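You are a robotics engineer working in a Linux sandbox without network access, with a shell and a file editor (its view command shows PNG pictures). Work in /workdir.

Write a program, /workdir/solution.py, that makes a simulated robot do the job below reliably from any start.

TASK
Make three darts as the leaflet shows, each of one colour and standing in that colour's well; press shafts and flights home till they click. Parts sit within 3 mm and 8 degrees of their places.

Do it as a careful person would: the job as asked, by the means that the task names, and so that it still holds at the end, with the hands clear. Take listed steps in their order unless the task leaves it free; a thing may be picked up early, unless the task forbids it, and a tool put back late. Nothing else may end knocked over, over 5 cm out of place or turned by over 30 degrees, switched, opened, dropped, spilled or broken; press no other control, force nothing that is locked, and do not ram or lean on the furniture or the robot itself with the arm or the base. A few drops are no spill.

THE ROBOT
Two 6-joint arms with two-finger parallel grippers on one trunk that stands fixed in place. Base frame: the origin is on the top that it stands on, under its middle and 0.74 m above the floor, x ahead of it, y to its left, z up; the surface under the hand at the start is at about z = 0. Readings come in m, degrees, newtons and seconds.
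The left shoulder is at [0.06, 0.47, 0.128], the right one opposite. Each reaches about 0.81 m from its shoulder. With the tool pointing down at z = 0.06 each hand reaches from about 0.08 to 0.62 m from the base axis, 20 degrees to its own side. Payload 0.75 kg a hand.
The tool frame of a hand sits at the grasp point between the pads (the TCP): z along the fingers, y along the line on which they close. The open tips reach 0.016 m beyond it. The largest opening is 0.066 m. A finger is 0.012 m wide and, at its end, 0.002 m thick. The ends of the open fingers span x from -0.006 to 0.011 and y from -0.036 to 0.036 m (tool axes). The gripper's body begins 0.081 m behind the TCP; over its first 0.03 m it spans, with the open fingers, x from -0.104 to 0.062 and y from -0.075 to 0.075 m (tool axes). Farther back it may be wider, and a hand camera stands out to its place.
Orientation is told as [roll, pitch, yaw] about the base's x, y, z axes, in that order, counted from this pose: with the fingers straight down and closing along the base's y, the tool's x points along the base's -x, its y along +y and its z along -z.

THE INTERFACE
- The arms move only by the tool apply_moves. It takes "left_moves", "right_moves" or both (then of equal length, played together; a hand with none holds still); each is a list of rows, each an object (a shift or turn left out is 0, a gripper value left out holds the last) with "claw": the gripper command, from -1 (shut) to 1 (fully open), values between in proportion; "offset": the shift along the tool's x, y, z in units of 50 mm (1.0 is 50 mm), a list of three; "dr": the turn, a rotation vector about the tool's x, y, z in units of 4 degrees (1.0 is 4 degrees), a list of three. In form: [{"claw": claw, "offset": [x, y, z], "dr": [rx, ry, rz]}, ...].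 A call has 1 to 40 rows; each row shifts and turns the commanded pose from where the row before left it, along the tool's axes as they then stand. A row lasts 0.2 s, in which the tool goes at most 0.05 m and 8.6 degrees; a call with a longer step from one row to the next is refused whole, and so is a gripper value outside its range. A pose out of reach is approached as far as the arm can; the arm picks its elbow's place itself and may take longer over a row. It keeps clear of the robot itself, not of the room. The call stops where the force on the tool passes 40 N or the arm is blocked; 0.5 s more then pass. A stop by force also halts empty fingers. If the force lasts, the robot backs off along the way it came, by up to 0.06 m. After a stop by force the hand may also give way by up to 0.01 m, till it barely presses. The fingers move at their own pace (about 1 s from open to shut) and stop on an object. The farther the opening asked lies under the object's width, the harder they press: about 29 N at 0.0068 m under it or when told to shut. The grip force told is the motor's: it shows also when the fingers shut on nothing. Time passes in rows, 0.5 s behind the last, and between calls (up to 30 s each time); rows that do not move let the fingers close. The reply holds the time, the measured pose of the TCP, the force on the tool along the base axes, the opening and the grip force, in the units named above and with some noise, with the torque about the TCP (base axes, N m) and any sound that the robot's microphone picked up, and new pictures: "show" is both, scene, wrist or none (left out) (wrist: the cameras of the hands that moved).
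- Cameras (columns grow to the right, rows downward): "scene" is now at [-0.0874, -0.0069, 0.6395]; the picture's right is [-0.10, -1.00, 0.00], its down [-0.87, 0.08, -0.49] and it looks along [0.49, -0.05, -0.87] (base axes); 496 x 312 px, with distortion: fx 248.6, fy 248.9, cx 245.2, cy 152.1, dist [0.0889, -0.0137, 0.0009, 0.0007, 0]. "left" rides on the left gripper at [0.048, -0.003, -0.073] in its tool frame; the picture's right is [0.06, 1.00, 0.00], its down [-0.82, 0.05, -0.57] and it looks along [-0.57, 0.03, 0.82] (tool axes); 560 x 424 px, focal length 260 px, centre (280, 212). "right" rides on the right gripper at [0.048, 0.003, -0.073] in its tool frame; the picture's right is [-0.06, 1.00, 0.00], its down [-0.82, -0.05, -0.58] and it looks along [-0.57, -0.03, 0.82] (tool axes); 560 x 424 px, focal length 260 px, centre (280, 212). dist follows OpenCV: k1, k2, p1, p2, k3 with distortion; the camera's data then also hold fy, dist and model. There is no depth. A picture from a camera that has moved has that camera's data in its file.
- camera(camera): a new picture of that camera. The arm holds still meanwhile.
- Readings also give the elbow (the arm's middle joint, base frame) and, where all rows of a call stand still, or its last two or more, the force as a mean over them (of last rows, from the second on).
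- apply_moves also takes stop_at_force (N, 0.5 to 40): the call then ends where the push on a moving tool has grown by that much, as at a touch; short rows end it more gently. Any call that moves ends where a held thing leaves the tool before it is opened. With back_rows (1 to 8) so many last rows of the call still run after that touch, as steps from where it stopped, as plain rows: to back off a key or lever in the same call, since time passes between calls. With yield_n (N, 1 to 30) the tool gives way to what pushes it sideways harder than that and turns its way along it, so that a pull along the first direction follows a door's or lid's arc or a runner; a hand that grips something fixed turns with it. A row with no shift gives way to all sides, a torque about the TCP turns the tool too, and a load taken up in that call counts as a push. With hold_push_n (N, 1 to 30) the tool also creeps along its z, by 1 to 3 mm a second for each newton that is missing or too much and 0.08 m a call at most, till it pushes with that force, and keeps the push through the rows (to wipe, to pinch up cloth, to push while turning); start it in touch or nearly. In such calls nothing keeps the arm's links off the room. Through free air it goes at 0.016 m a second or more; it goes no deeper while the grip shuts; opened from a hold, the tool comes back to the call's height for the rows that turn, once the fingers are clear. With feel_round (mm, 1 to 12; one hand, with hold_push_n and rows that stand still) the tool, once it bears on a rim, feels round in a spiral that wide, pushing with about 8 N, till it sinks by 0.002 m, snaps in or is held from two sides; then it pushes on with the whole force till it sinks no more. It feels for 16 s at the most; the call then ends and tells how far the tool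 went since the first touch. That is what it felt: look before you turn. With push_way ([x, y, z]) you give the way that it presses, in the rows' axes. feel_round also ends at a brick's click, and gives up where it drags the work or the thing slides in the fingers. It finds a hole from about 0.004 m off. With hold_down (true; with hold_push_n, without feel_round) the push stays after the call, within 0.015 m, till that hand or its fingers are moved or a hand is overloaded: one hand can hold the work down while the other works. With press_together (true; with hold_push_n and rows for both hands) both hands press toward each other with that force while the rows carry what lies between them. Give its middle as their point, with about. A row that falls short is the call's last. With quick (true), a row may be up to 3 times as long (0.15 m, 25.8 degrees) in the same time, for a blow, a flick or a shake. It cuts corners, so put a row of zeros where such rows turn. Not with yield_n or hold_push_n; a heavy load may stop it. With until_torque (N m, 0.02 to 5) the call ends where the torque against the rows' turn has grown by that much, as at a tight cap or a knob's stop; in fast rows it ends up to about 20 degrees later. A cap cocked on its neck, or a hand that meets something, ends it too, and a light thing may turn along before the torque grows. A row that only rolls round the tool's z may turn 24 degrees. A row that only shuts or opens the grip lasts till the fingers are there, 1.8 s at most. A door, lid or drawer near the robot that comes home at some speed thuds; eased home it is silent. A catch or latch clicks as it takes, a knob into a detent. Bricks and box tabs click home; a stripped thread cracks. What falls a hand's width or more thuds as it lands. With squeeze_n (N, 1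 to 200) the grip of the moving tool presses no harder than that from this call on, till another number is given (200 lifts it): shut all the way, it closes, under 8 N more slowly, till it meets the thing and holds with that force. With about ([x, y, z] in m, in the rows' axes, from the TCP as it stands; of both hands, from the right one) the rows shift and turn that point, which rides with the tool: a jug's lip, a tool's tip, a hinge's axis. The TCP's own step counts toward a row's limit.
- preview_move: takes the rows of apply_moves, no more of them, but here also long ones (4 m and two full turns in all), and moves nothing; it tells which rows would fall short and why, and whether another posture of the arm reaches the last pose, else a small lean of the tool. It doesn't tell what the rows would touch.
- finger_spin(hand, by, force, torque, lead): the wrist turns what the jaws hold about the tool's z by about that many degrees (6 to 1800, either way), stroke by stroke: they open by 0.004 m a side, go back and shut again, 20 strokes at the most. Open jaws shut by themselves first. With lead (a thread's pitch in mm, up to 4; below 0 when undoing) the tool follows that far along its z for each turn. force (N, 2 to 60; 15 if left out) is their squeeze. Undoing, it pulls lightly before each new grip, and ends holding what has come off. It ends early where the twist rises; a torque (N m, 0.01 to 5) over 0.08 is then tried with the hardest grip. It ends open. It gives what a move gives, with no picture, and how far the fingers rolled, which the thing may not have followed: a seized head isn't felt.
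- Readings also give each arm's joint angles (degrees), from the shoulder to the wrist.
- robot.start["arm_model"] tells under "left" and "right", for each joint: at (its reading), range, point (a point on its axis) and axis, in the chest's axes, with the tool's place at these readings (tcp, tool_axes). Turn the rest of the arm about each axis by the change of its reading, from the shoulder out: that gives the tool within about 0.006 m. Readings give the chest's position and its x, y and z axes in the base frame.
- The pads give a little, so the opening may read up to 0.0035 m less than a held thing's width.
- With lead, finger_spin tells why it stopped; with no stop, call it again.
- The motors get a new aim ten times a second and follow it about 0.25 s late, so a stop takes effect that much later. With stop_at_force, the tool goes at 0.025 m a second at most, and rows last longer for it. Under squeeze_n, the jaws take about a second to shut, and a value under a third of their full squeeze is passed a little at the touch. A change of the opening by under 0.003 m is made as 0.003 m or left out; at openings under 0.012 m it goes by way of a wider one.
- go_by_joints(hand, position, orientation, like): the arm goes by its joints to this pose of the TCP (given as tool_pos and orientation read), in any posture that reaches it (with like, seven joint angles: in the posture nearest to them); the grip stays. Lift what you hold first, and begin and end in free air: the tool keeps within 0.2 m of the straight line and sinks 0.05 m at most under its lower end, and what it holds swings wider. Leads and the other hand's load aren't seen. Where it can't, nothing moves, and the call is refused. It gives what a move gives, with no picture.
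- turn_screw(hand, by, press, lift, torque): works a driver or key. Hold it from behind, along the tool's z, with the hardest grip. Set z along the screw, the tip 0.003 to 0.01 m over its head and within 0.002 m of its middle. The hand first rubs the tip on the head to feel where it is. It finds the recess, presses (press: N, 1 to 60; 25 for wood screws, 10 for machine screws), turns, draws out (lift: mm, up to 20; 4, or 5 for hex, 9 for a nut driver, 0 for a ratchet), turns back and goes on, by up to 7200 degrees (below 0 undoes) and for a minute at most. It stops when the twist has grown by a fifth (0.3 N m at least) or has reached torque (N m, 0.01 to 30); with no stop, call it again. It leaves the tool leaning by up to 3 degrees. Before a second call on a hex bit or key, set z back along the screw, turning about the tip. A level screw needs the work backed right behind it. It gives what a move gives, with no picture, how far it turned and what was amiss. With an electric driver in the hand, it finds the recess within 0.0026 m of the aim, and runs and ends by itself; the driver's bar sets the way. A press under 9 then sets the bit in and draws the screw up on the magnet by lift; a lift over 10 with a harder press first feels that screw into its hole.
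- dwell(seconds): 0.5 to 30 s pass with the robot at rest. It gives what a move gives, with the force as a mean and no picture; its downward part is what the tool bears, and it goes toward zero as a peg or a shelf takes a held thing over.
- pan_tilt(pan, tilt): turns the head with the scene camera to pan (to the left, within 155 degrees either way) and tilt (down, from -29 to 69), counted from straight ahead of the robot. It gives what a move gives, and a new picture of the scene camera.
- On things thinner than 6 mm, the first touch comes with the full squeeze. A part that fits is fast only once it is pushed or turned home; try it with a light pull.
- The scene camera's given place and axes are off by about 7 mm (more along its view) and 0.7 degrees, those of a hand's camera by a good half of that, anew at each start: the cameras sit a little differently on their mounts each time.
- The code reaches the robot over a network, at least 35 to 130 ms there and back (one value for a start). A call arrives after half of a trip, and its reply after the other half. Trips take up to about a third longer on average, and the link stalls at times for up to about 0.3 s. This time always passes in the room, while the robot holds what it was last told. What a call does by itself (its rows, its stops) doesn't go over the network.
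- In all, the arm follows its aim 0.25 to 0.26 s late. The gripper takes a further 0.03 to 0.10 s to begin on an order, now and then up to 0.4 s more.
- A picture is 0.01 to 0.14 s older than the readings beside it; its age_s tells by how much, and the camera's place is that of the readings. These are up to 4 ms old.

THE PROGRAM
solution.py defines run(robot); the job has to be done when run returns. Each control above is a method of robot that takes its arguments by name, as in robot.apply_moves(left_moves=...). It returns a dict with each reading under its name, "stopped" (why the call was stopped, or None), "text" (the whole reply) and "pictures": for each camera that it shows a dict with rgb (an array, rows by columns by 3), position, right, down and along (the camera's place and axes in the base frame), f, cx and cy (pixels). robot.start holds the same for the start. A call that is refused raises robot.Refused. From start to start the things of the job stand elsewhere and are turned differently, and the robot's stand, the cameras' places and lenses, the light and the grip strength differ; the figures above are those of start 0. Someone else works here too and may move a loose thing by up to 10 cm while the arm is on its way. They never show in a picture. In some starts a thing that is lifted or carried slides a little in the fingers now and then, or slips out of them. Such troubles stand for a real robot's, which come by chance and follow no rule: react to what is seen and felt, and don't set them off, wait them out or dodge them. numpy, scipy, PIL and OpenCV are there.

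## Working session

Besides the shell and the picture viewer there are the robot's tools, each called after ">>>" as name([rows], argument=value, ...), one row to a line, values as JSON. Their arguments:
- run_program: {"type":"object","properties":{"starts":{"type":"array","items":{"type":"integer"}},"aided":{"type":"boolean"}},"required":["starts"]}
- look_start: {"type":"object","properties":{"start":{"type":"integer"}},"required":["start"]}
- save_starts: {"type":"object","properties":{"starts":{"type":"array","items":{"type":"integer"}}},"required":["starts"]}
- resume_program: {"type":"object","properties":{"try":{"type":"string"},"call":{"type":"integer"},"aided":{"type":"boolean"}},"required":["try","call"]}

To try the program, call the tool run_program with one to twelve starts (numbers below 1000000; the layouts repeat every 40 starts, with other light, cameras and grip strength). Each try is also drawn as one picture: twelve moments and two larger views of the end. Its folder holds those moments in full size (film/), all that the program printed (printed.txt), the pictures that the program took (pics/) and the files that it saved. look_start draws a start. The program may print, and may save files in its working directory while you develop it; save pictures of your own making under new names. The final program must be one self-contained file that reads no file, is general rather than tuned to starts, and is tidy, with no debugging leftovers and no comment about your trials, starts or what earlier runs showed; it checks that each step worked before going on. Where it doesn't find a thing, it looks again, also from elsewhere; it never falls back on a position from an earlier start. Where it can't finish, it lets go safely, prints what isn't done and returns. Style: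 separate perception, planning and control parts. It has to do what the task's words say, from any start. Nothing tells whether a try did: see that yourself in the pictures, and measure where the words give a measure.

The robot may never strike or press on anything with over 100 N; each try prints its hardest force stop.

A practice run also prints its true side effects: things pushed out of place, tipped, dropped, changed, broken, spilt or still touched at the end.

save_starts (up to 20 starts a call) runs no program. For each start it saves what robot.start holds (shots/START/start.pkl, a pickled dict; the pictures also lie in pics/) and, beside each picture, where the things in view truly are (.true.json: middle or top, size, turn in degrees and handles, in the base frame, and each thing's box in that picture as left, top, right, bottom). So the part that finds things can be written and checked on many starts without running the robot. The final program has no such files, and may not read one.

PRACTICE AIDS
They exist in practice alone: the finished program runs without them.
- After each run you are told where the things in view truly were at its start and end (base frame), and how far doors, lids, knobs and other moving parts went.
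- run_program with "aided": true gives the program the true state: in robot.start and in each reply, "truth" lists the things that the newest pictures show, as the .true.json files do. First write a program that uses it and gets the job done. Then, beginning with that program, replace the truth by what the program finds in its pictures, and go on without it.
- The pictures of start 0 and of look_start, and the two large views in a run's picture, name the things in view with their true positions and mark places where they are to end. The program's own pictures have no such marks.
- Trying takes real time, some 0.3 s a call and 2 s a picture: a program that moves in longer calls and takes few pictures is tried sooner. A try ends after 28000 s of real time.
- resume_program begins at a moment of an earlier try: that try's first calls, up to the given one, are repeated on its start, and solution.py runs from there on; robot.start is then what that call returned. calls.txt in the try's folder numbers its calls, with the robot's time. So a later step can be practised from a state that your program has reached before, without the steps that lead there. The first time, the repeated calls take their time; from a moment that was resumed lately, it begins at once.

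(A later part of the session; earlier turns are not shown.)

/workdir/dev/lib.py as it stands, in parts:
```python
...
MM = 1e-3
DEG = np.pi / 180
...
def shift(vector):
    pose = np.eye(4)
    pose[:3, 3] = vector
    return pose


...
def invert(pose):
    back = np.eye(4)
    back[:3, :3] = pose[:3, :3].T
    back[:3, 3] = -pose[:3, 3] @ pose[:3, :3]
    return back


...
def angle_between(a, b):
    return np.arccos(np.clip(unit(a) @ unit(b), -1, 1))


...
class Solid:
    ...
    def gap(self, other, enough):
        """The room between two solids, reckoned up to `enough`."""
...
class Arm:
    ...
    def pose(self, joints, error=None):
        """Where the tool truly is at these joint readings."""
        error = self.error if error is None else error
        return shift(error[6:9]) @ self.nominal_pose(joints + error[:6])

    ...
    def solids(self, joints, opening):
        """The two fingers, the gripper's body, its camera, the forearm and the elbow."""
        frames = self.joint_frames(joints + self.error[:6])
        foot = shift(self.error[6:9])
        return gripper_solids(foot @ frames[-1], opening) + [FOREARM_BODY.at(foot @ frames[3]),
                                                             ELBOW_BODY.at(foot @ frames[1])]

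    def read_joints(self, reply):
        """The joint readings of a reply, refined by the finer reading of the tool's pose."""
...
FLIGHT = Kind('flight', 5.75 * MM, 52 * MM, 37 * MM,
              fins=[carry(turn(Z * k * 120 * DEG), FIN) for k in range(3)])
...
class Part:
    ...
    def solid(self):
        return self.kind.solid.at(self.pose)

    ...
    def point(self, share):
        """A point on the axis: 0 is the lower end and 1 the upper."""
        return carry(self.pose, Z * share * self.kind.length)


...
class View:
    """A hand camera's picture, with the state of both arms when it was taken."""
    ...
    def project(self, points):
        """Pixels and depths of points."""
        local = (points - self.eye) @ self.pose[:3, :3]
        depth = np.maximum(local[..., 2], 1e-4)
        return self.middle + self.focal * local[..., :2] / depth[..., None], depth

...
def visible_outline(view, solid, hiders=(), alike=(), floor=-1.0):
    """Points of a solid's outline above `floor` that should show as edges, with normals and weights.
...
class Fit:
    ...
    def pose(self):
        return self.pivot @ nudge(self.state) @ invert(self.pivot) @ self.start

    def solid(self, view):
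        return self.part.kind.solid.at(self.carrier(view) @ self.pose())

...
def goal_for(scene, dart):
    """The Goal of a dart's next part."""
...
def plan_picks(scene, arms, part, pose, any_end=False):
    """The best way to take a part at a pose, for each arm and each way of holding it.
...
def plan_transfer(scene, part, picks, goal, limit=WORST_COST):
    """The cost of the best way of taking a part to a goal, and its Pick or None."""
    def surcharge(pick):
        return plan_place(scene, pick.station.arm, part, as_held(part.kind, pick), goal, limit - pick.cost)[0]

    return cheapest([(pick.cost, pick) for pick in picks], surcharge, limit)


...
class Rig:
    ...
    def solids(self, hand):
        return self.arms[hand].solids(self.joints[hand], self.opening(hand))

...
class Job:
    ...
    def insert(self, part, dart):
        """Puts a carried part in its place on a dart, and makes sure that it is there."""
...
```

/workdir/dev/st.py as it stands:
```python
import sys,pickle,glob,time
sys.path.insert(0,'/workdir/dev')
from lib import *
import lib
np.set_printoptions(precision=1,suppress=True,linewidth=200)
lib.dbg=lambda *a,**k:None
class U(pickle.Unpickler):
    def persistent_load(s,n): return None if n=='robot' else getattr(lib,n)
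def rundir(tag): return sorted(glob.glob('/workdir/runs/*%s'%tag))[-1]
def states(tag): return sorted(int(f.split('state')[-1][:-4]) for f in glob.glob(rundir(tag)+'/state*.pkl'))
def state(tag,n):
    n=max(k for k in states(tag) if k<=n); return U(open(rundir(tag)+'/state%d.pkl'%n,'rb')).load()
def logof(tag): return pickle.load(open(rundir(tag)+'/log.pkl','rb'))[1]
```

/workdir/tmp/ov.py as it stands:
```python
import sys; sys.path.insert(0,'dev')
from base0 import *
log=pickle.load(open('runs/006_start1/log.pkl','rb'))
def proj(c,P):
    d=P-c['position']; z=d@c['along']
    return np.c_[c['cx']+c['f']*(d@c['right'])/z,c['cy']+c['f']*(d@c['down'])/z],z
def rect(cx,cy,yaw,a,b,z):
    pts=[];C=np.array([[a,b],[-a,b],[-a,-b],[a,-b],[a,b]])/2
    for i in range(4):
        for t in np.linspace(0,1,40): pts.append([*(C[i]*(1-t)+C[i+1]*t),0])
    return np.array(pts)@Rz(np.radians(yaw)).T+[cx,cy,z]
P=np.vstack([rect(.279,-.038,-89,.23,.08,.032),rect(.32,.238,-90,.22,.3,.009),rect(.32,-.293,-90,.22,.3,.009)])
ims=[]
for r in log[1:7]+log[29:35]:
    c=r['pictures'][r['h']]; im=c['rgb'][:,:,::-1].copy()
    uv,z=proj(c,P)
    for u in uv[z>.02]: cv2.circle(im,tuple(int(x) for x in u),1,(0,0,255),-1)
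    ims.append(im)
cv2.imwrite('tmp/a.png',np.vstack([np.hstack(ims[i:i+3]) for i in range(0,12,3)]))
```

```bash
cd /workdir && cat > tmp/f.py <<'E'
import sys; sys.path.insert(0,'/workdir/dev')
from st import *
for tag,a,b in (('033_start4',350,357),('033_start6',542,549)):
    log=logof(tag)
    for i in range(a,b):
        n,k,r=log[i]
        print(i+1,n,{x:(len(v) if isinstance(v,list) else v) for x,v in k.items()})
        if n=='apply_moves':
            print('    pos',np.array(r['right_tool_pos'])*1000,r['right_orientation'],r['right_contact_force'],r['right_ft_torque'],r['right_joint angles'],r['right_opening'],r['stopped'])
            if r['stopped']:
                for row in k['right_moves']: print('      ',np.array(row['offset'])*50,np.array(row['dr'])*4,row.get('claw'))
                print(r['text'][:900])
        if r.get('truth'):
            for t in r['truth']:
                if 'flight' in t['name'] and t['centre'][1]<-0.2: print('      T',t['name'],np.array(t['centre'])*1000,t.get('yaw'),t.get('tilt'))
E
dev/py tmp/f.py
```

```text
351 apply_moves {'right_moves': 15}
    pos [ 223.5 -378.    78.8] [2.5, 17.2, 35.7] [0.4, -0.6, 2.6] [-0.07, 0.11, 0.02] [28.8, -11.8, 0.0, 135.1, 0.5, 74.2, -6.7] 0.025 None
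      T red dart flight [ 285. -384.   23.] 159.0 84
      T green dart flight [ 225. -384.   23.] -57.0 84
      T flight board [ 321. -314.   11.] -91.0 0
352 preview_move {'right_moves': 3}
      T red dart flight [ 285. -384.   23.] 159.0 84
      T green dart flight [ 225. -384.   23.] -57.0 84
      T flight board [ 321. -314.   11.] -91.0 0
353 apply_moves {'right_moves': 1, 'show': 'wrist'}
    pos [ 223.5 -378.2   77.5] [2.5, 17.3, 35.7] [-0.1, 0.1, 2.5] [-0.13, 0.13, 0.05] [28.8, -11.7, 0.0, 135.3, 0.5, 73.9, -6.7] 0.025 None
      T red dart flight [ 285. -384.   23.] 159.0 84
      T green dart flight [ 225. -384.   23.] -57.0 84
      T flight board [ 321. -314.   11.] -91.0 0
354 apply_moves {'right_moves': 4}
    pos [ 215.9 -383.9   45.6] [2.7, 17.8, 35.7] [-0.8, 0.1, 16.2] [-0.14, 0.15, 0.09] [28.4, -8.5, 0.0, 139.8, 0.5, 66.7, -7.2] 0.0252 None
      T red dart flight [ 285. -384.   23.] 159.0 84
      T green dart flight [ 225. -384.   22.] -57.0 84
      T flight board [ 321. -314.   11.] -91.0 0
355 apply_moves {'right_moves': 6}
    pos [ 216.  -383.9   45.6] [2.7, 17.7, 35.4] [-0.3, 0.4, 6.3] [0.03, -0.12, -0.02] [28.3, -8.6, 0.0, 139.9, 0.6, 66.6, -7.0] 0.0252 stopped in row 3 (right hand): the force on the tool passed its limit at 42 N (the readings are from after the stop); the commanded pose is now the measured one
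       [ 0.7 -0.3  7.1] [-0.   0.4  0.6] -0.2272727272727273
       [0. 0. 0.] [-0.  0.  0.] None
       [ 0.1 -0.1  2. ] [0. 0. 0.] None
       [ 0.1 -0.1  2. ] [0. 0. 0.] None
       [ 0.1 -0.1  2. ] [0. 0. 0.] None
       [ 0.2 -1.2  2. ] [ 0.3  0.  -0.2] None
clock: 546.4
left_tool_pos: [0.4043, -0.0074, 0.1997]
left_orientation: [83.1, 10.9, 147.6]
left_contact_force: [2.0, -1.3, 0.8]
left_ft_torque: [-0.02, 0.0, 0.0]
left_opening: 0.0659
left_grip_force: 0.0
left_joint angles: [34.5, 44.4, 0.0, 60.5, 84.3, 84.9, 154.5]
left_elbow: [0.2679, 0.327, 0.3012]
right_tool_pos: [0.216, -0.3839, 0.0456]
right_orientation: [2.7, 17.7, 35.4]
right_contact_force: [-0.3, 0.4, 6.3]
right_ft_torque: [0.03, -0.12, -0.02]
right_opening: 0.0252
right_grip_force: 0.6
right_joint angles: [28.3, -8.6, 0.0, 139.9, 0.6, 66.6, -7.0]
right_elbow: [0.0722, -0.463, 0.434]
right joints allow a turn about the tool's z of: [180.0, -160.0]
chest position: [-0.0001, -0.0, 0.128]
chest axes: [[1.0, 0.0, 0.0001], [0.0, 1.0, -0.0001], [-0.0001, 0.0001, 1.0]]
head pan, tilt: [-4.2, 58.3]
stops so far: 1, the hardest at 42 N
stopped in row 3 (right hand): the force on the tool
      T red dart flight [ 285. -384.   23.] 159.0 84
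      T green dart flight [ 225. -384.   22.] -57.0 84
      T flight board [ 321. -314.   11.] -91.0 0
356 apply_moves {'left_moves': 1}
    pos [ 216.  -383.9   45.7] [2.7, 17.7, 35.4] [0.6, 0.8, 5.1] [-0.04, -0.05, 0.02] [28.3, -8.6, 0.0, 139.9, 0.6, 66.6, -7.0] 0.0252 None
      T red dart flight [ 285. -384.   23.] 159.0 84
      T green dart flight [ 225. -384.   23.] -57.0 84
      T flight board [ 321. -314.   11.] -91.0 0
357 apply_moves {'right_moves': 1}
    pos [ 216.5 -383.9   45.4] [2.9, 17.5, 35.4] [-4.7, -1.7, 20.6] [-0.06, 0.16, 0.02] [28.1, -8.6, 0.0, 139.9, 0.8, 66.4, -7.3] 0.0252 None
      T red dart flight [ 285. -384.   23.] 159.0 84
      T green dart flight [ 225. -384.   22.] -57.0 84
      T flight board [ 321. -314.   11.] -91.0 0
543 apply_moves {'right_moves': 31}
    pos [ 197.4 -355.7   78.9] [-0.1, 20.5, 15.0] [0.7, 1.2, 2.2] [0.05, -0.21, 0.05] [32.9, -12.1, 0.0, 136.1, 6.3, 75.7, 15.2] 0.0255 None
      T red dart flight [ 195. -359.   23.] -73.0 84
      T flight board [ 307. -300.   11.] -89.0 0
544 preview_move {'right_moves': 3}
      T red dart flight [ 195. -359.   23.] -73.0 84
      T flight board [ 307. -300.   11.] -89.0 0
545 apply_moves {'right_moves': 1, 'show': 'wrist'}
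    pos [ 196.9 -355.7   78.7] [-0.1, 20.7, 15.0] [0.8, 1.2, 1.9] [0.05, -0.23, 0.03] [32.9, -12.0, 0.0, 136.1, 6.4, 75.8, 15.2] 0.0255 None
      T red dart flight [ 195. -359.   23.] -73.0 84
      T flight board [ 307. -300.   11.] -89.0 0
546 apply_moves {'right_moves': 3}
    pos [ 188.2 -364.3   46.7] [-2.2, 20.1, 14.0] [1.0, 0.2, 3.1] [-0.04, 0.2, 0.01] [33.9, -9.6, 0.0, 141.4, 5.1, 68.1, 16.8] 0.0255 None
      T red dart flight [ 195. -359.   23.] -73.0 84
      T flight board [ 307. -300.   11.] -89.0 0
547 apply_moves {'right_moves': 6}
    pos [ 187.9 -363.6   45.5] [-1.8, 19.8, 14.1] [-0.5, 0.8, 5.7] [0.06, -0.28, 0.02] [33.9, -9.7, 0.0, 141.6, 5.3, 67.5, 16.6] 0.0252 stopped in row 5 (right hand): the force on the tool passed its limit at 48 N (the readings are from after the stop); the commanded pose is now the measured one
       [-0.5  1.7  5.3] [-0.5  0.2 -0.7] -0.2272727272727273
       [0. 0. 0.] [-0.  0. -0.] None
       [0. 0. 2.] [-0.  0. -0.] None
       [0. 0. 2.] [-0.  0. -0.] None
       [0. 0. 2.] [-0.  0. -0.] None
       [0. 0. 2.] [-0.  0. -0.] None
clock: 762.4
left_tool_pos: [0.3764, 0.0347, 0.1606]
left_orientation: [0.0, -32.1, -137.4]
left_contact_force: [-7.1, 6.9, -2.7]
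left_ft_torque: [-0.15, -0.12, 0.11]
left_opening: 0.0659
left_grip_force: 0.1
left_joint angles: [42.7, 39.4, 0.0, 49.2, 32.0, 93.7, -93.3]
left_elbow: [0.2341, 0.3101, 0.3221]
right_tool_pos: [0.1879, -0.3636, 0.0455]
right_orientation: [-1.8, 19.8, 14.1]
right_contact_force: [-0.5, 0.8, 5.7]
right_ft_torque: [0.06, -0.28, 0.02]
right_opening: 0.0252
right_grip_force: 0.1
right_joint angles: [33.9, -9.7, 0.0, 141.6, 5.3, 67.5, 16.6]
right_elbow: [0.0671, -0.4661, 0.4341]
right joints allow a turn about the tool's z of: [150.0, -190.0]
chest position: [0.0002, 0.0001, 0.128]
chest axes: [[1.0, 0.0, 0.0001], [0.0, 1.0, -0.0001], [-0.0001, 0.0001, 1.0]]
head pan, tilt: [4.9, 50.2]
stops so far: 1, the hardest at 48 N
stopped in row 5 (right hand): the force on 
      T red dart flight [ 195. -359.   22.] -73.0 84
      T flight board [ 307. -300.   11.] -89.0 0
548 apply_moves {'left_moves': 1}
    pos [ 187.9 -363.5   45.6] [-1.8, 19.8, 14.1] [-0.8, -0.1, 6.7] [0.01, -0.14, 0.03] [33.9, -9.7, 0.0, 141.6, 5.3, 67.5, 16.6] 0.0252 None
      T red dart flight [ 196. -359.   22.] -73.0 84
      T flight board [ 307. -300.   11.] -89.0 0
549 apply_moves {'right_moves': 1}
    pos [ 188.2 -363.6   45.4] [-1.6, 19.8, 14.4] [-6.4, -3.7, 22.4] [-0.2, 0.12, 0.02] [33.8, -9.7, 0.0, 141.6, 5.3, 67.5, 16.1] 0.0252 None
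      T red dart flight [ 196. -359.   22.] -73.0 84
      T flight board [ 307. -300.   11.] -89.0 0
```

```bash
cd /workdir && cat dev/ov.py; cat dev/tile.py; ls runs/033_start6 runs/033_start6/film | head -40
```

```text
# usage: ov.py run R S cols call:hand ...  crops centred on the carrying hand's fingertips (carrier = h2 or own)
import sys,pickle,glob,cv2,numpy as np
sys.path.insert(0,'/workdir/dev')
from lib import *
d=sorted(glob.glob('/workdir/runs/*%s'%sys.argv[1]))[-1]; R=int(sys.argv[2]); S=int(sys.argv[3]); cols=int(sys.argv[4])
start,log=pickle.load(open(d+'/log.pkl','rb')); T=[]
import types
class U(pickle.Unpickler):
    def persistent_load(s,n): return None if n=='robot' else globals()[n]
job=U(open(sorted(glob.glob(d+'/state*.pkl'))[0],'rb')).load()[0]
H={'l':'left','r':'right'}
for a in sys.argv[5:]:
    n,h,c=a.split(':'); v=View(log[int(n)-1][2],H[h],job.arms,job.rig.gains[H[h]]); im=log[int(n)-1][2]['pictures'][H[h]]['rgb'][...,::-1]
    p=carry(v.tools[H[c]],Z*TIP) if c in H else np.array(c.split(','),float)*MM
    c=v.project(p)[0]
    M=np.array([[S,0,(R-c[0])*S],[0,S,(R-c[1])*S]],float); t=cv2.warpAffine(np.ascontiguousarray(im),M,(2*R*S,2*R*S),flags=cv2.INTER_CUBIC)
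    cv2.putText(t,'%s %s'%(n,h),(2,14),0,0.5,(0,255,255),1); T.append(t)
T+=[T[0]*0]*(-len(T)%cols); cv2.imwrite('/workdir/tmp/a.png',np.vstack([np.hstack(T[i:i+cols]) for i in range(0,len(T),cols)]))
# tile.py tag cols call ... : the debug tiles of those calls -> tmp/a.png
import sys,glob,re,cv2,numpy as np
d=sorted(glob.glob('/workdir/runs/*%s'%sys.argv[1]))[-1]; cols=int(sys.argv[2]); want=set(map(int,sys.argv[3:]))
T=[]
for k in range(len(glob.glob(d+'/tiles*.png'))):
    im=cv2.imread(d+'/tiles%d.png'%k); T+=[im[y:y+220,x:x+220] for y in range(0,len(im),220) for x in range(0,1760,220)]
calls=list(map(int,open(d+'/tiles.txt').read().split()))
T=[t for t,c in zip(T,calls) if c in want]; T+=[T[0]*0]*(-len(T)%cols)
cv2.imwrite('/workdir/tmp/a.png',np.vstack([np.hstack(T[i:i+cols]) for i in range(0,len(T),cols)]))
runs/033_start6:
calls.txt
film
film.png
log.pkl
pics
printed.txt
solution.py
state132.pkl
state144.pkl
state173.pkl
state183.pkl
state224.pkl
state236.pkl
state259.pkl
state271.pkl
state288.pkl
state298.pkl
state322.pkl
state337.pkl
state358.pkl
state370.pkl
state428.pkl
state441.pkl
state472.pkl
state483.pkl
state529.pkl
state541.pkl
state550.pkl
state56.pkl
state622.pkl
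state661.pkl
state73.pkl
state86.pkl
tiles.txt
tiles0.png
tiles1.png
tiles2.png
trace.txt
```

```bash
cd /workdir && cat > tmp/f.py <<'E'
import sys; sys.path.insert(0,'/workdir/dev')
from st import *
T=[]
for tag,s,calls in (('033_start4',349,(353,362)),('033_start6',541,(545,554,558))):
    log=logof(tag); job=state(tag,s)[0]
    part=[p for p in job.scene.parts if p.kind is FLIGHT and p.pose is not None and not p.dart and p.colour==('green' if tag.endswith('4') else 'red')][0]
    print(part, part.pose[:3,3]/MM, part.pose[:3,2], part.pose[:3,0])
    for c in calls:
        v=View(log[c-1][2],'right',job.arms,job.rig.gains['right'])
        im=np.ascontiguousarray(v.image[...,::-1]); cc=v.project(part.point(0.5))[0]; R,S=110,2
        M=np.array([[S,0,(R-cc[0])*S],[0,S,(R-cc[1])*S]],float); t=cv2.warpAffine(im,M,(2*R*S,2*R*S),flags=cv2.INTER_CUBIC)
        for q in v.project(visible_outline(v,part.solid())[0])[0]:
            x,y=(M@np.r_[q,1]).round().astype(int)
            if 0<=x<2*R*S and 0<=y<2*R*S: t[y,x]=255
        cv2.putText(t,str(c),(2,14),0,0.5,(0,255,255),1); T.append(t)
    # stop pose
    c=calls[0]+2; j=job.arms['right'].read_joints(log[c-1][2]); tool=job.arms['right'].pose(j)
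    print(' tool in part', (invert(part.pose)@tool)[:3,3]/MM, (invert(part.pose)@tool)[:3,2], (invert(part.pose)@tool)[:3,1])
    print(' gaps',[round(s.gap(part.solid(),0.05)/MM,1) for s in job.arms['right'].solids(j,0.0252)], [round(s.gap(job.scene.fixtures[1],0.05)/MM,1) for s in job.arms['right'].solids(j,0.0252)])
T+=[T[0]*0]; cv2.imwrite('tmp/a.png',np.vstack([np.hstack(T[:3]),np.hstack(T[3:])]))
E
dev/py tmp/f.py
```

```text
green flight [ 244.3 -372.5   23.7] [-0.8 -0.5  0.1] [-0.1 -0.  -1. ]
 tool in part [-21.3   0.3  34.9] [ 1.  -0.   0.2] [-0. -1.  0.]
 gaps [np.float64(-1.5), np.float64(-1.1), 50.0, 50.0, 50.0, 50.0] [np.float64(24.8), np.float64(31.3), 50.0, 50.0, 50.0, 50.0]
red flight [ 221.3 -350.1   23.6] [-0.9 -0.3  0.1] [ 0.3 -0.8  0.5]
 tool in part [ 9.1 15.9 36.8] [-0.5 -0.8  0.2] [-0.9  0.5 -0. ]
 gaps [np.float64(-1.9), np.float64(-1.9), 50.0, 50.0, 50.0, 50.0] [np.float64(31.6), np.float64(42.5), 50.0, 50.0, 50.0, 50.0]
```

View /workdir/tmp/a.png

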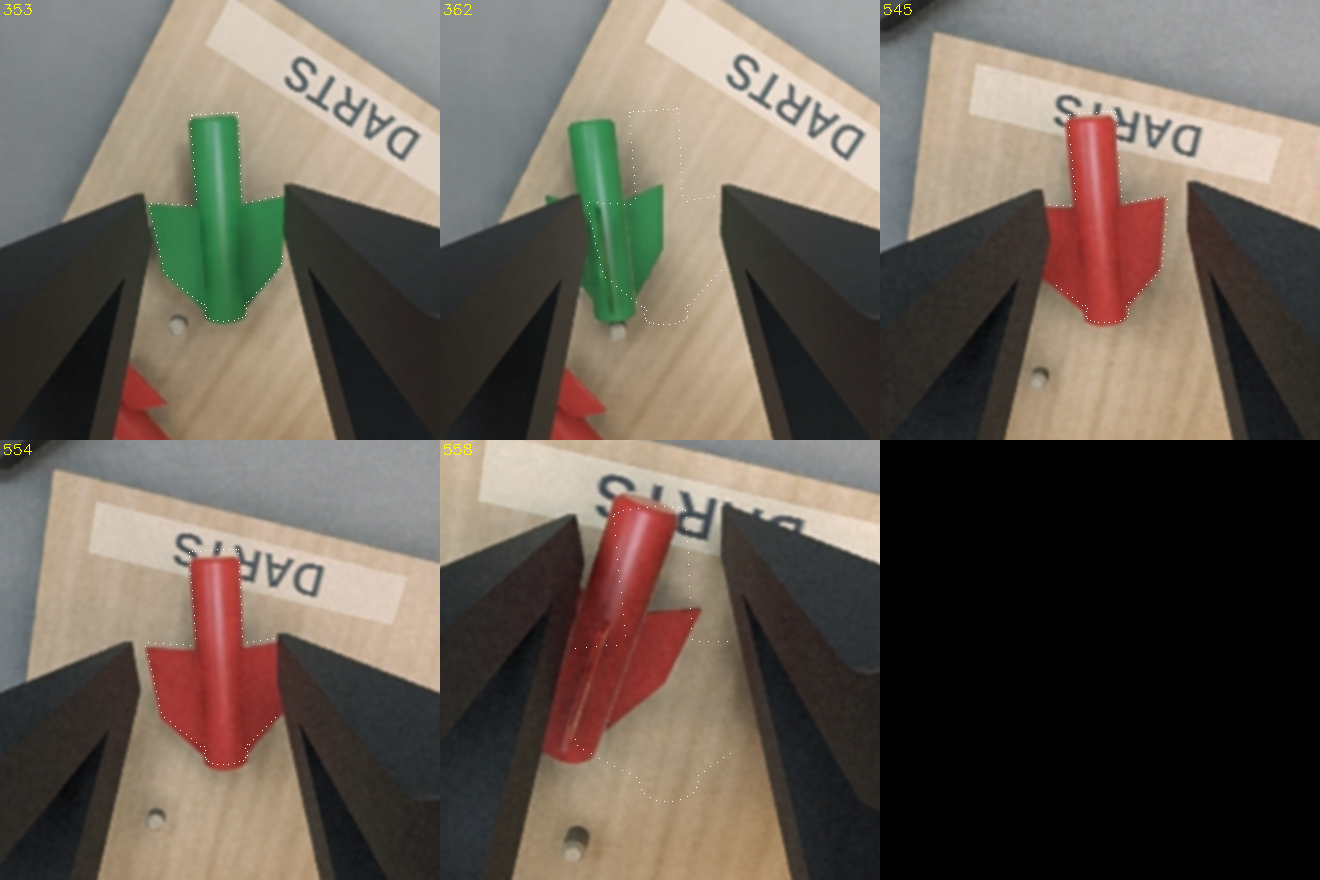

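```bash
cd /workdir && cat src/50_parts.py
```

```text
# =============================================================================
# Perception: the parts
# =============================================================================

FAVOUR = 1.2        # another pose has to explain the pictures this much better than the expected one
PLAIN_EVIDENCE = 0.5        # of a hole: what one good near view gives at least


@dataclass(eq=False)
class Fit:
    """A pose of a part that is being fitted to pictures.

    The pose may differ from `start` by a twist about `pivot` of the size `spread`.
    For a part in a hand, both are given in that hand's tool frame.
    """
    part: Part
    start: np.ndarray
    pivot: np.ndarray
    spread: np.ndarray
    hand: str = None
    state: np.ndarray = field(default_factory=lambda: np.zeros(6))
    outline: Counter = field(default_factory=Counter)       # per view: how much of it should show
    matched: Counter = field(default_factory=Counter)       # per view: how much of it does show

    def carrier(self, view):
        return view.tools[self.hand] if self.hand else np.eye(4)

    def pose(self):
        return self.pivot @ nudge(self.state) @ invert(self.pivot) @ self.start

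    def solid(self, view):
        return self.part.kind.solid.at(self.carrier(view) @ self.pose())

    def adopt(self):
        """Gives the part the fitted pose."""
        if self.hand:
            self.part.held = self.pose()
        else:
            self.part.pose, self.part.views = self.pose(), [view for view, _ in self.matched.most_common(5)]

    def support(self, views=None):
        """The share of the visible outline that the pictures bear out."""
        views = views or list(self.outline)
        return sum(self.matched[view] for view in views) / (sum(self.outline[view] for view in views) + 2)

    def best_support(self, views):
        return max(self.support([view]) for view in views)


def levelled(kind, pose):
    """The pose of a short part turned about its middle until it is plumb or level, if it nearly is."""
    axis, middle = pose[:3, 2], shift(carry(pose, Z * kind.length / 2))
    true = unit(axis * (Z if abs(axis[2]) > 0.8 else X + Y))
    if not kind.holes or angle_between(axis, true) > 10 * DEG:
        return pose
    return middle @ turn(np.cross(axis, true)) @ invert(middle) @ pose


def resting_fit(part, pose, slack=4 * MM):
    """A fit for a part that stands or lies on something."""
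    pose = levelled(part.kind, pose)
    axis = pose[:3, 2]
    if abs(axis[2]) > 0.8:
        lean = (0.7 if part.kind is WELL or part.kind.holes and not part.dart else 3) * DEG
        spin = 15 * DEG if part.kind is FLIGHT else 1e-6
        return Fit(part, pose, shift(pose[:3, 3]), np.array([slack, slack, MM, lean, lean, spin]))
    pivot = shift(carry(pose, Z * part.kind.length / 2)) @ turn(Z * yaw_of(axis))
    rise, roll, pitch = (3, 12, 6) if part.kind is FLIGHT else (0.7, 1e-6, 2)
    return Fit(part, pose, pivot, np.array([slack, slack, rise * MM, roll * DEG, pitch * DEG, 15 * DEG]))


def part_edges(view, part, pose, reach, hiders, alike):
    """Edges of a part's outline, and of the rim and the mouth of each bored end that faces the camera."""
    kind = part.kind
    found = [find_edges(view, kind.painted.at(pose), part.colour, reach, hiders=hiders, alike=alike)]
    for end in kind.holes:
        facing = unit(view.eye - carry(pose, kind.rims[end].centre)) @ pose[:3, 2] * (2 * end - 1)
        if facing > 0.25:
            face = carry(pose, circle(0.75 * kind.radius, end * kind.length))
            face = face[~np.any([solid.blocks(view.eye, face) for solid in view.hands], axis=0)]
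            if len(face):
                shade = np.median(view.sample(view.project(face)[0][None])[0], axis=0)
                found.append(find_edges(view, kind.rims[end].at(pose), shade, min(reach, 3),
                                        hiders=hiders, alike=alike))
                if facing > 0.4:
                    found.append(find_edges(view, kind.mouths[end].at(pose), shade, min(reach, 3),
                                            hollow=True, hiders=hiders))
    return [edges for edges in found if edges]


def refine(fits, views, scene, reaches=(5, 3, 2, 2)):
    """Fits poses jointly to the edges in the views, and returns their states' covariance.

    Each view may be a little shifted, least of all one of the camera's own load. It may show things
    a little too wide, and each part's body and bore may be a little thicker than its model's.
    """
    fitted = [fit.part for fit in fits]
    still = [(part.colour, part.solid()) for part in scene.others() if part not in fitted]
    rings = [(colour, scene.well(colour).solid()) for colour in COLOURS]
    tops = scene.tops(sunk=MM)
    middle = fits[0].solid(views[-1]).centre
    wobbles = [0.25 + (0.15 * MM if fits[0].hand == view.hand else view.wobble)
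               * view.focal / np.linalg.norm(middle - view.eye) for view in views]
    spread = np.concatenate([fit.spread for fit in fits] + [(size, size, 0.25) for size in wobbles]
                            + [[0.12 * MM, 0.4 * MM] * len(fits)])
    state = np.zeros(len(spread))
    poses = 6 * len(fits)
    state[:poses] = np.concatenate([fit.state for fit in fits])
    covariance = np.diag(spread ** 2)
    for reach in reaches:
        sightings = []
        for (j, view), (i, fit) in itertools.product(enumerate(views), enumerate(fits)):
            around = still + [(other.part.colour, other.solid(view)) for other in fits if other is not fit]
            hiders = scene.fixtures + [solid for _, solid in around]
            if fit.part.kind is not WELL:
                hiders, around = hiders + tops, around + rings
            for edges in part_edges(view, fit.part, fit.carrier(view) @ fit.pose(), reach + wobbles[j], hiders,
                                    [solid for colour, solid in around if colour == fit.part.colour]):
                rows = np.zeros((len(edges.weights), len(spread)))
                pivot = fit.carrier(view) @ fit.pivot @ shift(fit.state[:3])
                rows[:, 6 * i:6 * i + 6] = edges.rows @ twist_map(pivot)
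                rows[:, poses + 3 * j:poses + 3 * j + 3] = np.c_[edges.normals, np.ones(len(rows))]
                rows[:, 2 * (i - len(fits)) + edges.hollow] = edges.swelling
                sightings.append((fit, view, edges, rows, edges.offsets - rows[:, poses:] @ state[poses:]))
        for fit in fits:
            fit.outline, fit.matched = Counter(), Counter()
        if not sightings:
            break
        step, covariance = robust_step(
            np.vstack([rows for *_, rows, _ in sightings]),
            np.concatenate([offsets for *_, offsets in sightings]),
            np.concatenate([edges.weights * edges.found for _, _, edges, _, _ in sightings]),
            state, spread, reach / 4)
        state += step
        for i, fit in enumerate(fits):
            fit.state = state[6 * i:6 * i + 6].copy()
        for fit, view, edges, rows, offsets in sightings:
            fit.outline[view] += edges.weights.sum()
            fit.matched[view] += edges.weights @ (edges.found & (np.abs(offsets - rows @ step) < 1.2))
    return covariance[:poses, :poses]


def silhouette(view, solid, corner, shape):
    """The pixels that a solid covers in a window of the picture."""
    mask = np.zeros(shape, np.uint8)
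    for corners in solid.pieces():
        pixels = np.clip(view.project(corners)[0] - corner, -2000, 2000)
        cv2.fillConvexPoly(mask, cv2.convexHull((pixels * 8).round().astype(np.int32)), 1, shift=3)
    return mask.astype(bool)


def resting_turns(kind):
    """The ways in which a kind of part may be turned when it rests on a level top."""
    yaws = np.arange(0, 180 if kind is COLLAR else 360, 5 if kind is SHAFT else 15) * DEG
    standing = [turn(Z * spin) for spin in kind.spins]
    lying = [turn(Y * (85 if kind is FLIGHT else 90) * DEG) @ turned for turned in standing]
    return ([turn(Z * yaw) @ turned for yaw in yaws for turned in lying]
            + standing + [turn(Y * np.pi)] * (kind is NOSE))


def poses_for_blob(view, blob, kind, scene):
    """Resting poses of a kind of part that would look like a blob: the likeliest, standing and lying."""
    corner = blob.min(0) - 25
    patch = np.zeros(np.ptp(blob, axis=0)[::-1] + 51, bool)
    patch[tuple((blob - corner).T[::-1])] = True
    rated = []
    for turned in resting_turns(kind):
        solid = kind.painted.at(turned)
        middle = carry(turned, Z * (0.44 * kind.length if kind is FLIGHT else kind.painted.centre[2]))
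        for floor in (0.0, BOARD_TOP, STAND_TOP):
            place = view.at_height(blob.mean(0), floor + middle[2] - solid.points[:, 2].min())
            if any(scene.floor(place + aside * 6 * MM) == floor for aside in (X, Y, -X, -Y)):
                covered = silhouette(view, solid.at(shift(place - middle)), corner, patch.shape)
                rated.append(((covered & patch).sum() / (covered | patch).sum(), floor,
                              shift(place - middle) @ turned))
    chosen = defaultdict(list)
    for overlap, floor, pose in sorted(rated, key=lambda entry: -entry[0]):
        alike = chosen[floor, abs(pose[2, 2]) > 0.9]
        if overlap > 0.3 and len(alike) < 4 and all(np.abs(pose - other)[:3, :3].max() > 0.6 for other in alike):
            alike.append(pose)
    return [pose for poses in chosen.values() for pose in poses]


def is_explained(view, blob, colour, scene):
    """Whether a blob shows something known, or something beyond the working area."""
    points = np.array([view.at_height(pixel, -MM) for pixel in blob[::len(blob) // 12]])
    known = [scene.leaflet] + [part.solid() for part in scene.others() if part.colour == colour]
    if colour in COLOURS:
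        known.append(RING.at(scene.stand @ shift(WELL_PLACES[colour])))
    covered = np.any([solid.blocks(view.eye, points, 2 * MM) for solid in known + TRUNK + view.hands], axis=0)
    outside = (np.abs(points[:, :2] - (0.3, 0)) > (0.42, 0.64)).any(1)
    size = np.ptp(blob, axis=0).max() / view.focal * np.linalg.norm(points.mean(0) - view.eye)
    return (covered | outside).mean() > 0.6 or not 6 * MM < size < 0.2


def hole_evidence(part, pose, views, scene):
    """How well the pictures agree that the part's ends are dark just where it has holes.

    Only near views count: from afar a shaded face looks like a hole.
    """
    kind, evidence = part.kind, 0.0
    hiders = scene.things(part) + scene.tops(sunk=MM)
    for view, end in itertools.product(views, (0, 1) if kind.holes else ()):
        face = pose @ shift(Z * end * kind.length)
        sight = view.eye - face[:3, 3]
        size = view.focal * kind.radius * (2 * end - 1) * (face[:3, 2] @ sight) / (sight @ sight)
        if size < 4:
            continue
        points = carry(face, np.vstack([circle(1.2 * MM, 0, 12), circle(0.68 * kind.radius, 0, 12)]))
        pixels = view.project(points)[0]
        hidden = np.any([solid.blocks(view.eye, points, MM) for solid in hiders + view.hands], axis=0)
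        shown = (view.frames(pixels) & ~hidden).reshape(2, 12)
        if (shown.sum(1) > 3).all():
            middle, rim = np.log(view.sample(pixels.reshape(2, 12, 2)).mean(2) + 6)
            darkness = np.quantile(rim[shown[1]], 0.3) - middle[shown[0]].mean()
            evidence += min(size - 3, 8) * np.clip(darkness - 0.15, -0.15, 0.15) * (1 if end in kind.holes else -1)
    return evidence


def plug_evidence(pose, views):
    """How well the pictures agree that a shaft's lower end is the dark one."""
    points = carry(pose, np.outer(np.array([3, 6, 9, 123, 126, 129]) * MM, Z))
    evidence = 0.0
    for view in views:
        pixels = view.project(points)[0]
        if view.frames(pixels).all() and not any(solid.blocks(view.eye, points).any() for solid in view.hands):
            plug, beyond = np.log(view.sample(pixels.reshape(2, 3, 2)).mean((1, 2)) + 6)
            evidence += np.clip(beyond - plug, -0.5, 0.5)
    return evidence


def rating(fit, scene):
    part, pose, views = fit.part, fit.pose(), list(fit.outline)
    ends = 4 * plug_evidence(pose, views) if part.kind is SHAFT else hole_evidence(part, pose, views, scene)
    return sum(fit.matched.values()) * fit.support() + 8 * ends


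def is_convincing(fit):
    """Whether two views, or one near one, show most of a fitted outline."""
    good = [fit.matched[view] for view in fit.outline if fit.support([view]) > 0.5]
    return fit.support() > 0.5 and (len(good) > 1 or sum(good) > 14)


def seat_fits(part, seat):
    """Fits for a part that is in its seat or, if it is a nose, cocked there."""
    leans = [0 * Z, *circle(18 * DEG, 0, 6)] if part.kind is NOSE else [0 * Z]
    lean = (3 if part.kind is NOSE else 1) * DEG
    spread = np.array([2 * MM, 2 * MM, 3 * MM, lean, lean, 15 * DEG if part.kind is FLIGHT else 1e-6])
    return [Fit(part, seat @ turn(lean) @ turn(Z * spin), shift(seat[:3, 3]), spread)
            for lean in leans for spin in part.kind.spins]


def is_seated(pose, seat):
    return (np.linalg.norm((pose - seat)[:3, 3] * (1, 1, 0.7)) < 4 * MM
            and angle_between(pose[:3, 2], Z) < 9 * DEG)


def find_parts(scene, views):
    """Looks in the views for the missing parts: in the rack, in a seat where they were last, or anywhere."""
    def accept(fits, source=None, expected=None):
        for fit in fits:
            if source:
                refine([fit], [source], scene, (4, 3))
            if not source or fit.support() > 0.35:
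                refine([fit], views, scene)
        best = max(fits, key=lambda fit: rating(fit, scene) * (FAVOUR if fit is expected else 1), default=None)
        found = best is not None and is_convincing(best)
        if found:
            best.adopt()
            if best.part.kind is NOSE and hole_evidence(best.part, best.pose(), views, scene) < -PLAIN_EVIDENCE:
                best.part.pose = end_over_end(NOSE, best.pose())
        return found

    for part, dart in itertools.product(scene.missing(), COLOURS):
        if part.pose is None and part.colour in (dart, 'brass') and scene.wanted(dart) is part.kind:
            seat = scene.seat(dart)
            if part.last is not None and np.linalg.norm((part.last - seat[:3, 3])[:2]) < 30 * MM:
                fits = seat_fits(part, seat)
                if accept(fits, expected=fits[0]) and is_seated(part.pose, seat):
                    part.dart, part.pose = dart, seat @ turn(Z * yaw_of((invert(seat) @ part.pose)[:, 0]))
    for part in scene.missing():
        if part.kind is SHAFT:
            accept([resting_fit(part, scene.boards[0] @ shift(hole), 1.5 * MM) for hole in RACK_HOLES])
    for colour in (*COLOURS, 'brass'):
        blobs = [(view, blob) for view in views for blob in view.blobs(colour)
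                 if view.frames(blob, 1).all()]
        for view, blob in sorted(blobs, key=lambda entry: -len(entry[1])):
            missing = {part.kind: part for part in scene.missing() if part.colour == colour}
            if missing and not is_explained(view, blob, colour, scene):
                accept([resting_fit(part, pose) for part in missing.values()
                        for pose in poses_for_blob(view, blob, part.kind, scene)], view)


def confirm(part, views, scene):
    """Refines a resting part's pose by new views: True if they show it there, False if not, else None."""
    fit = resting_fit(part, part.pose)
    refine([fit], views, scene)
    if sum(fit.outline.values()) < 8:
        return None
    if fit.support() < 0.4:
        return False
    refine([fit], part.views + views, scene, (3, 2))
    if fit.support(views) < 0.4:
        return False
    fit.adopt()
    return True


def is_gone(part, views, scene):
    """Whether some of the views should show a resting part, and none of them does."""
    fit = resting_fit(part, part.pose)
    refine([fit], views, scene)
    supports = [fit.support([view]) for view in views if fit.outline[view] > 8]
    return bool(supports) and max(supports) < 0.45


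def grip_pivot(part):
    """The point where the pads hold a carried part, in the tool's frame."""
    return shift(carry(part.held, Z * (part.kind.lowest_grip + 6 * MM)) * (1, 0, 1))


def slipped(part, slide, swing, spin):
    """A carried part's pose in the tool's frame after sliding, swinging and rolling between the pads."""
    pivot = grip_pivot(part)
    return shift(slide) @ pivot @ turn(Y * swing) @ invert(pivot) @ part.held @ turn(Z * spin)


def held_fit(part, held):
    """A fit for a carried part that sits about so in the tool's frame."""
    pivot = shift(carry(held @ invert(part.held), grip_pivot(part)[:3, 3]))
    spread = np.array([2 * MM, 0.3 * MM, 2 * MM, 0.7 * DEG, 4 * DEG, 0.7 * DEG])
    if part.kind is FLIGHT:
        pivot[:3, :3] = held[:3, :3] @ turn(Z * (yaw_of(held[1, :2]) - 90 * DEG))[:3, :3]
        spread[5] = 10 * DEG
    return Fit(part, held, pivot, spread, part.hand)


class Patch:
    """Where a view surely shows a carried part's colour near the fingers, and where it surely does not."""

    def __init__(self, view, part, scene):
        self.view, self.part, self.tool = view, part, view.tools[part.hand]
        solid = part.kind.solid.at(self.tool @ part.held)
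        pixels, depth = view.project(solid.points)
        margin = 15 * MM * view.focal / depth.mean()
        self.corner, end = np.clip([pixels.min(0) - margin, pixels.max(0) + margin], 0, view.size).astype(int)
        window = tuple(map(slice, self.corner[::-1], end[::-1]))
        rgb, coloured = view.image[window], view.mask(part.colour)[window]
        self.shape = coloured.shape
        alike = [other for other in scene.others() + [scene.well(dart) for dart in COLOURS]
                 if other.colour == part.colour]
        nearer = [other for other in scene.others() if view.project(other.point(1))[1] < depth.max()]
        self.sure = coloured & ~self.cover([other.solid() for other in alike], 3)
        self.never = (~coloured & (rgb.max(2) > 60) & (rgb.max(2) < 245)
                      & ~self.cover(view.hands + [other.solid() for other in nearer], 2))

    def cover(self, solids, widening):
        mask = np.zeros(self.shape, np.uint8)
        for solid in solids:
            if mask.size and (self.view.project(solid.points)[1] > 2 * MM).all():
                mask |= silhouette(self.view, solid, self.corner, self.shape)
        return cv2.dilate(mask, None, iterations=widening) > 0 if mask.size else mask > 0

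    def misfit(self, held):
        """The pixels that speak against a pose in the tool's frame, as a share of those that it covers."""
        if not self.sure.size:
            return 0.0
        covered = silhouette(self.view, self.part.kind.painted.at(self.tool @ held), self.corner, self.shape)
        return np.where(covered, self.never, self.sure).sum() / (covered.sum() + 50)


def measure_held(part, views, scene):
    """Updates how a part sits in the fingers, and tells whether the views show it there.

    If it does not sit about as believed, all the ways in which it may have slipped are tried.
    """
    def fitted(held):
        fit = held_fit(part, held)
        refine([fit], views, scene, (7, 4, 3, 2))
        return fit

    def doubt(held):
        change = twist_of(invert(grip_pivot(part)) @ held @ invert(part.held) @ grip_pivot(part))
        return (sum(patch.misfit(held) for patch in patches)
                + np.linalg.norm(change[:3]) / (200 * MM) + abs(change[4]) / (200 * DEG))

    def merit(fit):
        return fit.support() - doubt(fit.pose()) + 0.08 * (fit is fits[0])

    patches = [Patch(view, part, scene) for view in views]
    fits = [fitted(part.held)]
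    dbg('    held first', fits[0].support(), doubt(fits[0].pose()))
    if merit(fits[0]) < 0.68:
        slides = box(range(-9, 10, 3), (0,), range(-9, 10, 3))
        for swing in np.arange(-36, 37, 9) * DEG:
            fits.append(fitted(min((slipped(part, slide, swing, spin) for slide in slides
                                    for spin in part.kind.spins), key=doubt)))
    best = max(fits, key=merit)
    dbg('    held best', best.support(), doubt(best.pose()), len(fits))
    seen = best.support() > 0.45 or best.best_support(views) > 0.65
    if seen:
        best.adopt()
    return seen


class Alignment:
    """A carried part and what it is to enter, fitted together to all the views taken of them."""

    def __init__(self, part, target, scene):
        self.part, self.target, self.scene = part, target, scene
        self.fits = [held_fit(part, part.held), resting_fit(target, target.pose, 1.5 * MM)]
        self.fits[0].spread[4] = 2 * DEG
        self.views = []

    def add(self, views):
        """Updates both poses, and returns the covariance of the level offset between end and mouth."""
        for view in views:
            if view.wobble == BETWEEN_ARMS:
                load = self.part.kind.painted.at(view.tools[self.part.hand] @ self.part.held)
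                register(view, visible_outline(view, load), self.part.colour)
        self.views += views
        trials = [[replace(self.fits[0], start=self.fits[0].start @ turn(Z * spin)), replace(self.fits[1])]
                  for spin in self.part.kind.spins]
        covariances = [refine(fits, self.views, self.scene, (6, 3, 2, 2)) for fits in trials]
        best = max(range(len(trials)), key=lambda i: sum(fit.support() for fit in trials[i]) + 0.03 * (i == 0))
        self.fits = trials[best]
        for fit in self.fits:
            dbg('    support', fit.part, np.array([fit.support([view]) for view in views]) * 10, [round(v) for v in fit.outline.values()], fit.state[:3] / MM, fit.state[3:] / DEG)
            if fit.best_support(views) < 0.35:
                raise Setback(f'the {fit.part} is not seen where it should be')
            fit.adopt()
        tool = views[-1].tools[self.part.hand]
        rows = [np.c_[np.eye(3), np.cross(np.eye(3), point).T] @ twist_map(pivot) for point, pivot in (
            (carry(tool, self.part.held[:3, 3]), tool @ self.fits[0].pivot),
            (self.target.point(1), self.fits[1].pivot))]
        offset = np.c_[rows[0], -rows[1]][:2]
        return offset @ covariances[best] @ offset.T
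```

```bash
cd /workdir && cat > tmp/f.py <<'E'
import sys; sys.path.insert(0,'/workdir/dev')
from st import *
tag='033_start4'; print(states(tag)); log=logof(tag)
for s in states(tag):
    if s<470 or s>680: continue
    S=state(tag,s)
    if len(S)>1: continue
    job=S[0]; scene=job.scene
    part=[p for p in scene.parts if p.kind is FLIGHT and p.colour=='blue'][0]
    tr=[t for i in range(s-1,0,-1) for t in log[i][2].get('truth',[]) if t['name']=='blue dart flight'][0]
    print(s,part.point(0.5)/MM,np.round(part.pose[:3,2],2),np.round(part.pose[:3,0],2),'low',part.solid().points[:,2].min()/MM,tr['centre'],tr['tilt'])
    goal=goal_for(scene,'blue')
    for dz in (0,1,2):
        picks=plan_picks(scene,job.arms,part,shift(Z*dz*MM)@part.pose)
        print('  dz',dz,[(p.station.arm.hand[0],round(p.cost,1),round(angle_between(Z,-p.held[:3,2])/DEG)) for p in picks],plan_transfer(scene,part,picks,goal)[0])
E
dev/py tmp/f.py
```

```text
[56, 77, 86, 105, 113, 134, 141, 175, 186, 207, 216, 234, 243, 263, 278, 301, 314, 337, 349, 358, 425, 466, 475, 496, 553, 575, 632, 675, 686, 706]
475 [363.6 -72.1  17.7] [-0.6 -0.8  0.1] [-0.1 -0.1 -1. ] low -0.44223784928288346 [0.363, -0.069, 0.014] 84
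  dz 0 [('r', np.float64(6.9), 54), ('r', np.float64(3.2), 64), ('r', np.float64(2.0), 76), ('r', np.float64(8.3), 44), ('r', np.float64(3.8), 54), ('r', np.float64(1.8), 64), ('r', np.float64(0.1), 76)] 9.59858534701396
  dz 1 [('r', np.float64(7.2), 54), ('r', np.float64(3.2), 64), ('r', np.float64(2.0), 76), ('r', np.float64(8.3), 44), ('r', np.float64(3.8), 54), ('r', np.float64(1.8), 64), ('r', np.float64(0.1), 76)] 9.596060075618384
  dz 2 [('r', np.float64(7.3), 54), ('r', np.float64(3.1), 64), ('r', np.float64(2.0), 76), ('r', np.float64(7.9), 44), ('r', np.float64(3.8), 54), ('r', np.float64(1.8), 64), ('r', np.float64(0.1), 76)] 9.64042423638412
496 [ 361.4 -134.3    7.2] [-0.9 -0.4 -0.3] [ 0.5 -0.9 -0.1] low -9.80007803087898 [0.36, -0.128, 0.007] 87
  dz 0 [] inf
  dz 1 [] inf
  dz 2 [] inf
553 [ 362.  -134.5    8.6] [-0.9 -0.5  0.1] [ 0.4 -0.8 -0.5] low -1.5808263009444417 [0.36, -0.128, 0.007] 87
  dz 0 [('r', np.float64(6.0), 64), ('r', np.float64(5.2), 76), ('r', np.float64(3.3), 64), ('r', np.float64(1.3), 76)] 15.9565011394996
  dz 1 [('r', np.float64(9.5), 54), ('r', np.float64(5.6), 64), ('r', np.float64(5.0), 76), ('r', np.float64(7.7), 54), ('r', np.float64(3.0), 64), ('r', np.float64(1.2), 76)] 15.708194751389643
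  dz 2 [('r', np.float64(9.2), 54), ('r', np.float64(4.3), 64), ('r', np.float64(3.4), 76), ('r', np.float64(7.5), 54), ('r', np.float64(2.9), 64), ('r', np.float64(1.2), 76)] 14.18799799265355
575 [ 379.9 -149.4    8. ] [-0.8 -0.6 -0.3] [ 0.6 -0.8 -0.1] low -9.248015632848396 [0.377, -0.143, 0.007] 87
  dz 0 [] inf
  dz 1 [] inf
  dz 2 [] inf
632 [ 379.9 -149.4    9. ] [-0.7 -0.7  0.1] [ 0.6 -0.7 -0.5] low -0.8779152740100958 [0.377, -0.143, 0.007] 87
  dz 0 [('r', np.float64(3.1), 54), ('r', np.float64(1.1), 64), ('r', np.float64(1.4), 76), ('r', np.float64(10.0), 34), ('r', np.float64(5.1), 44), ('r', np.float64(2.2), 54), ('r', np.float64(0.5), 64), ('r', np.float64(0.2), 76)] 7.389561025446001
  dz 1 [('r', np.float64(3.1), 54), ('r', np.float64(1.1), 64), ('r', np.float64(1.4), 76), ('r', np.float64(9.7), 34), ('r', np.float64(4.8), 44), ('r', np.float64(2.2), 54), ('r', np.float64(0.4), 64), ('r', np.float64(0.2), 76)] 7.1164887454844035
  dz 2 [('r', np.float64(3.1), 54), ('r', np.float64(1.1), 64), ('r', np.float64(1.4), 76), ('r', np.float64(9.6), 34), ('r', np.float64(4.8), 44), ('r', np.float64(2.2), 54), ('r', np.float64(0.4), 64), ('r', np.float64(0.2), 76)] 7.029246343827637
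```

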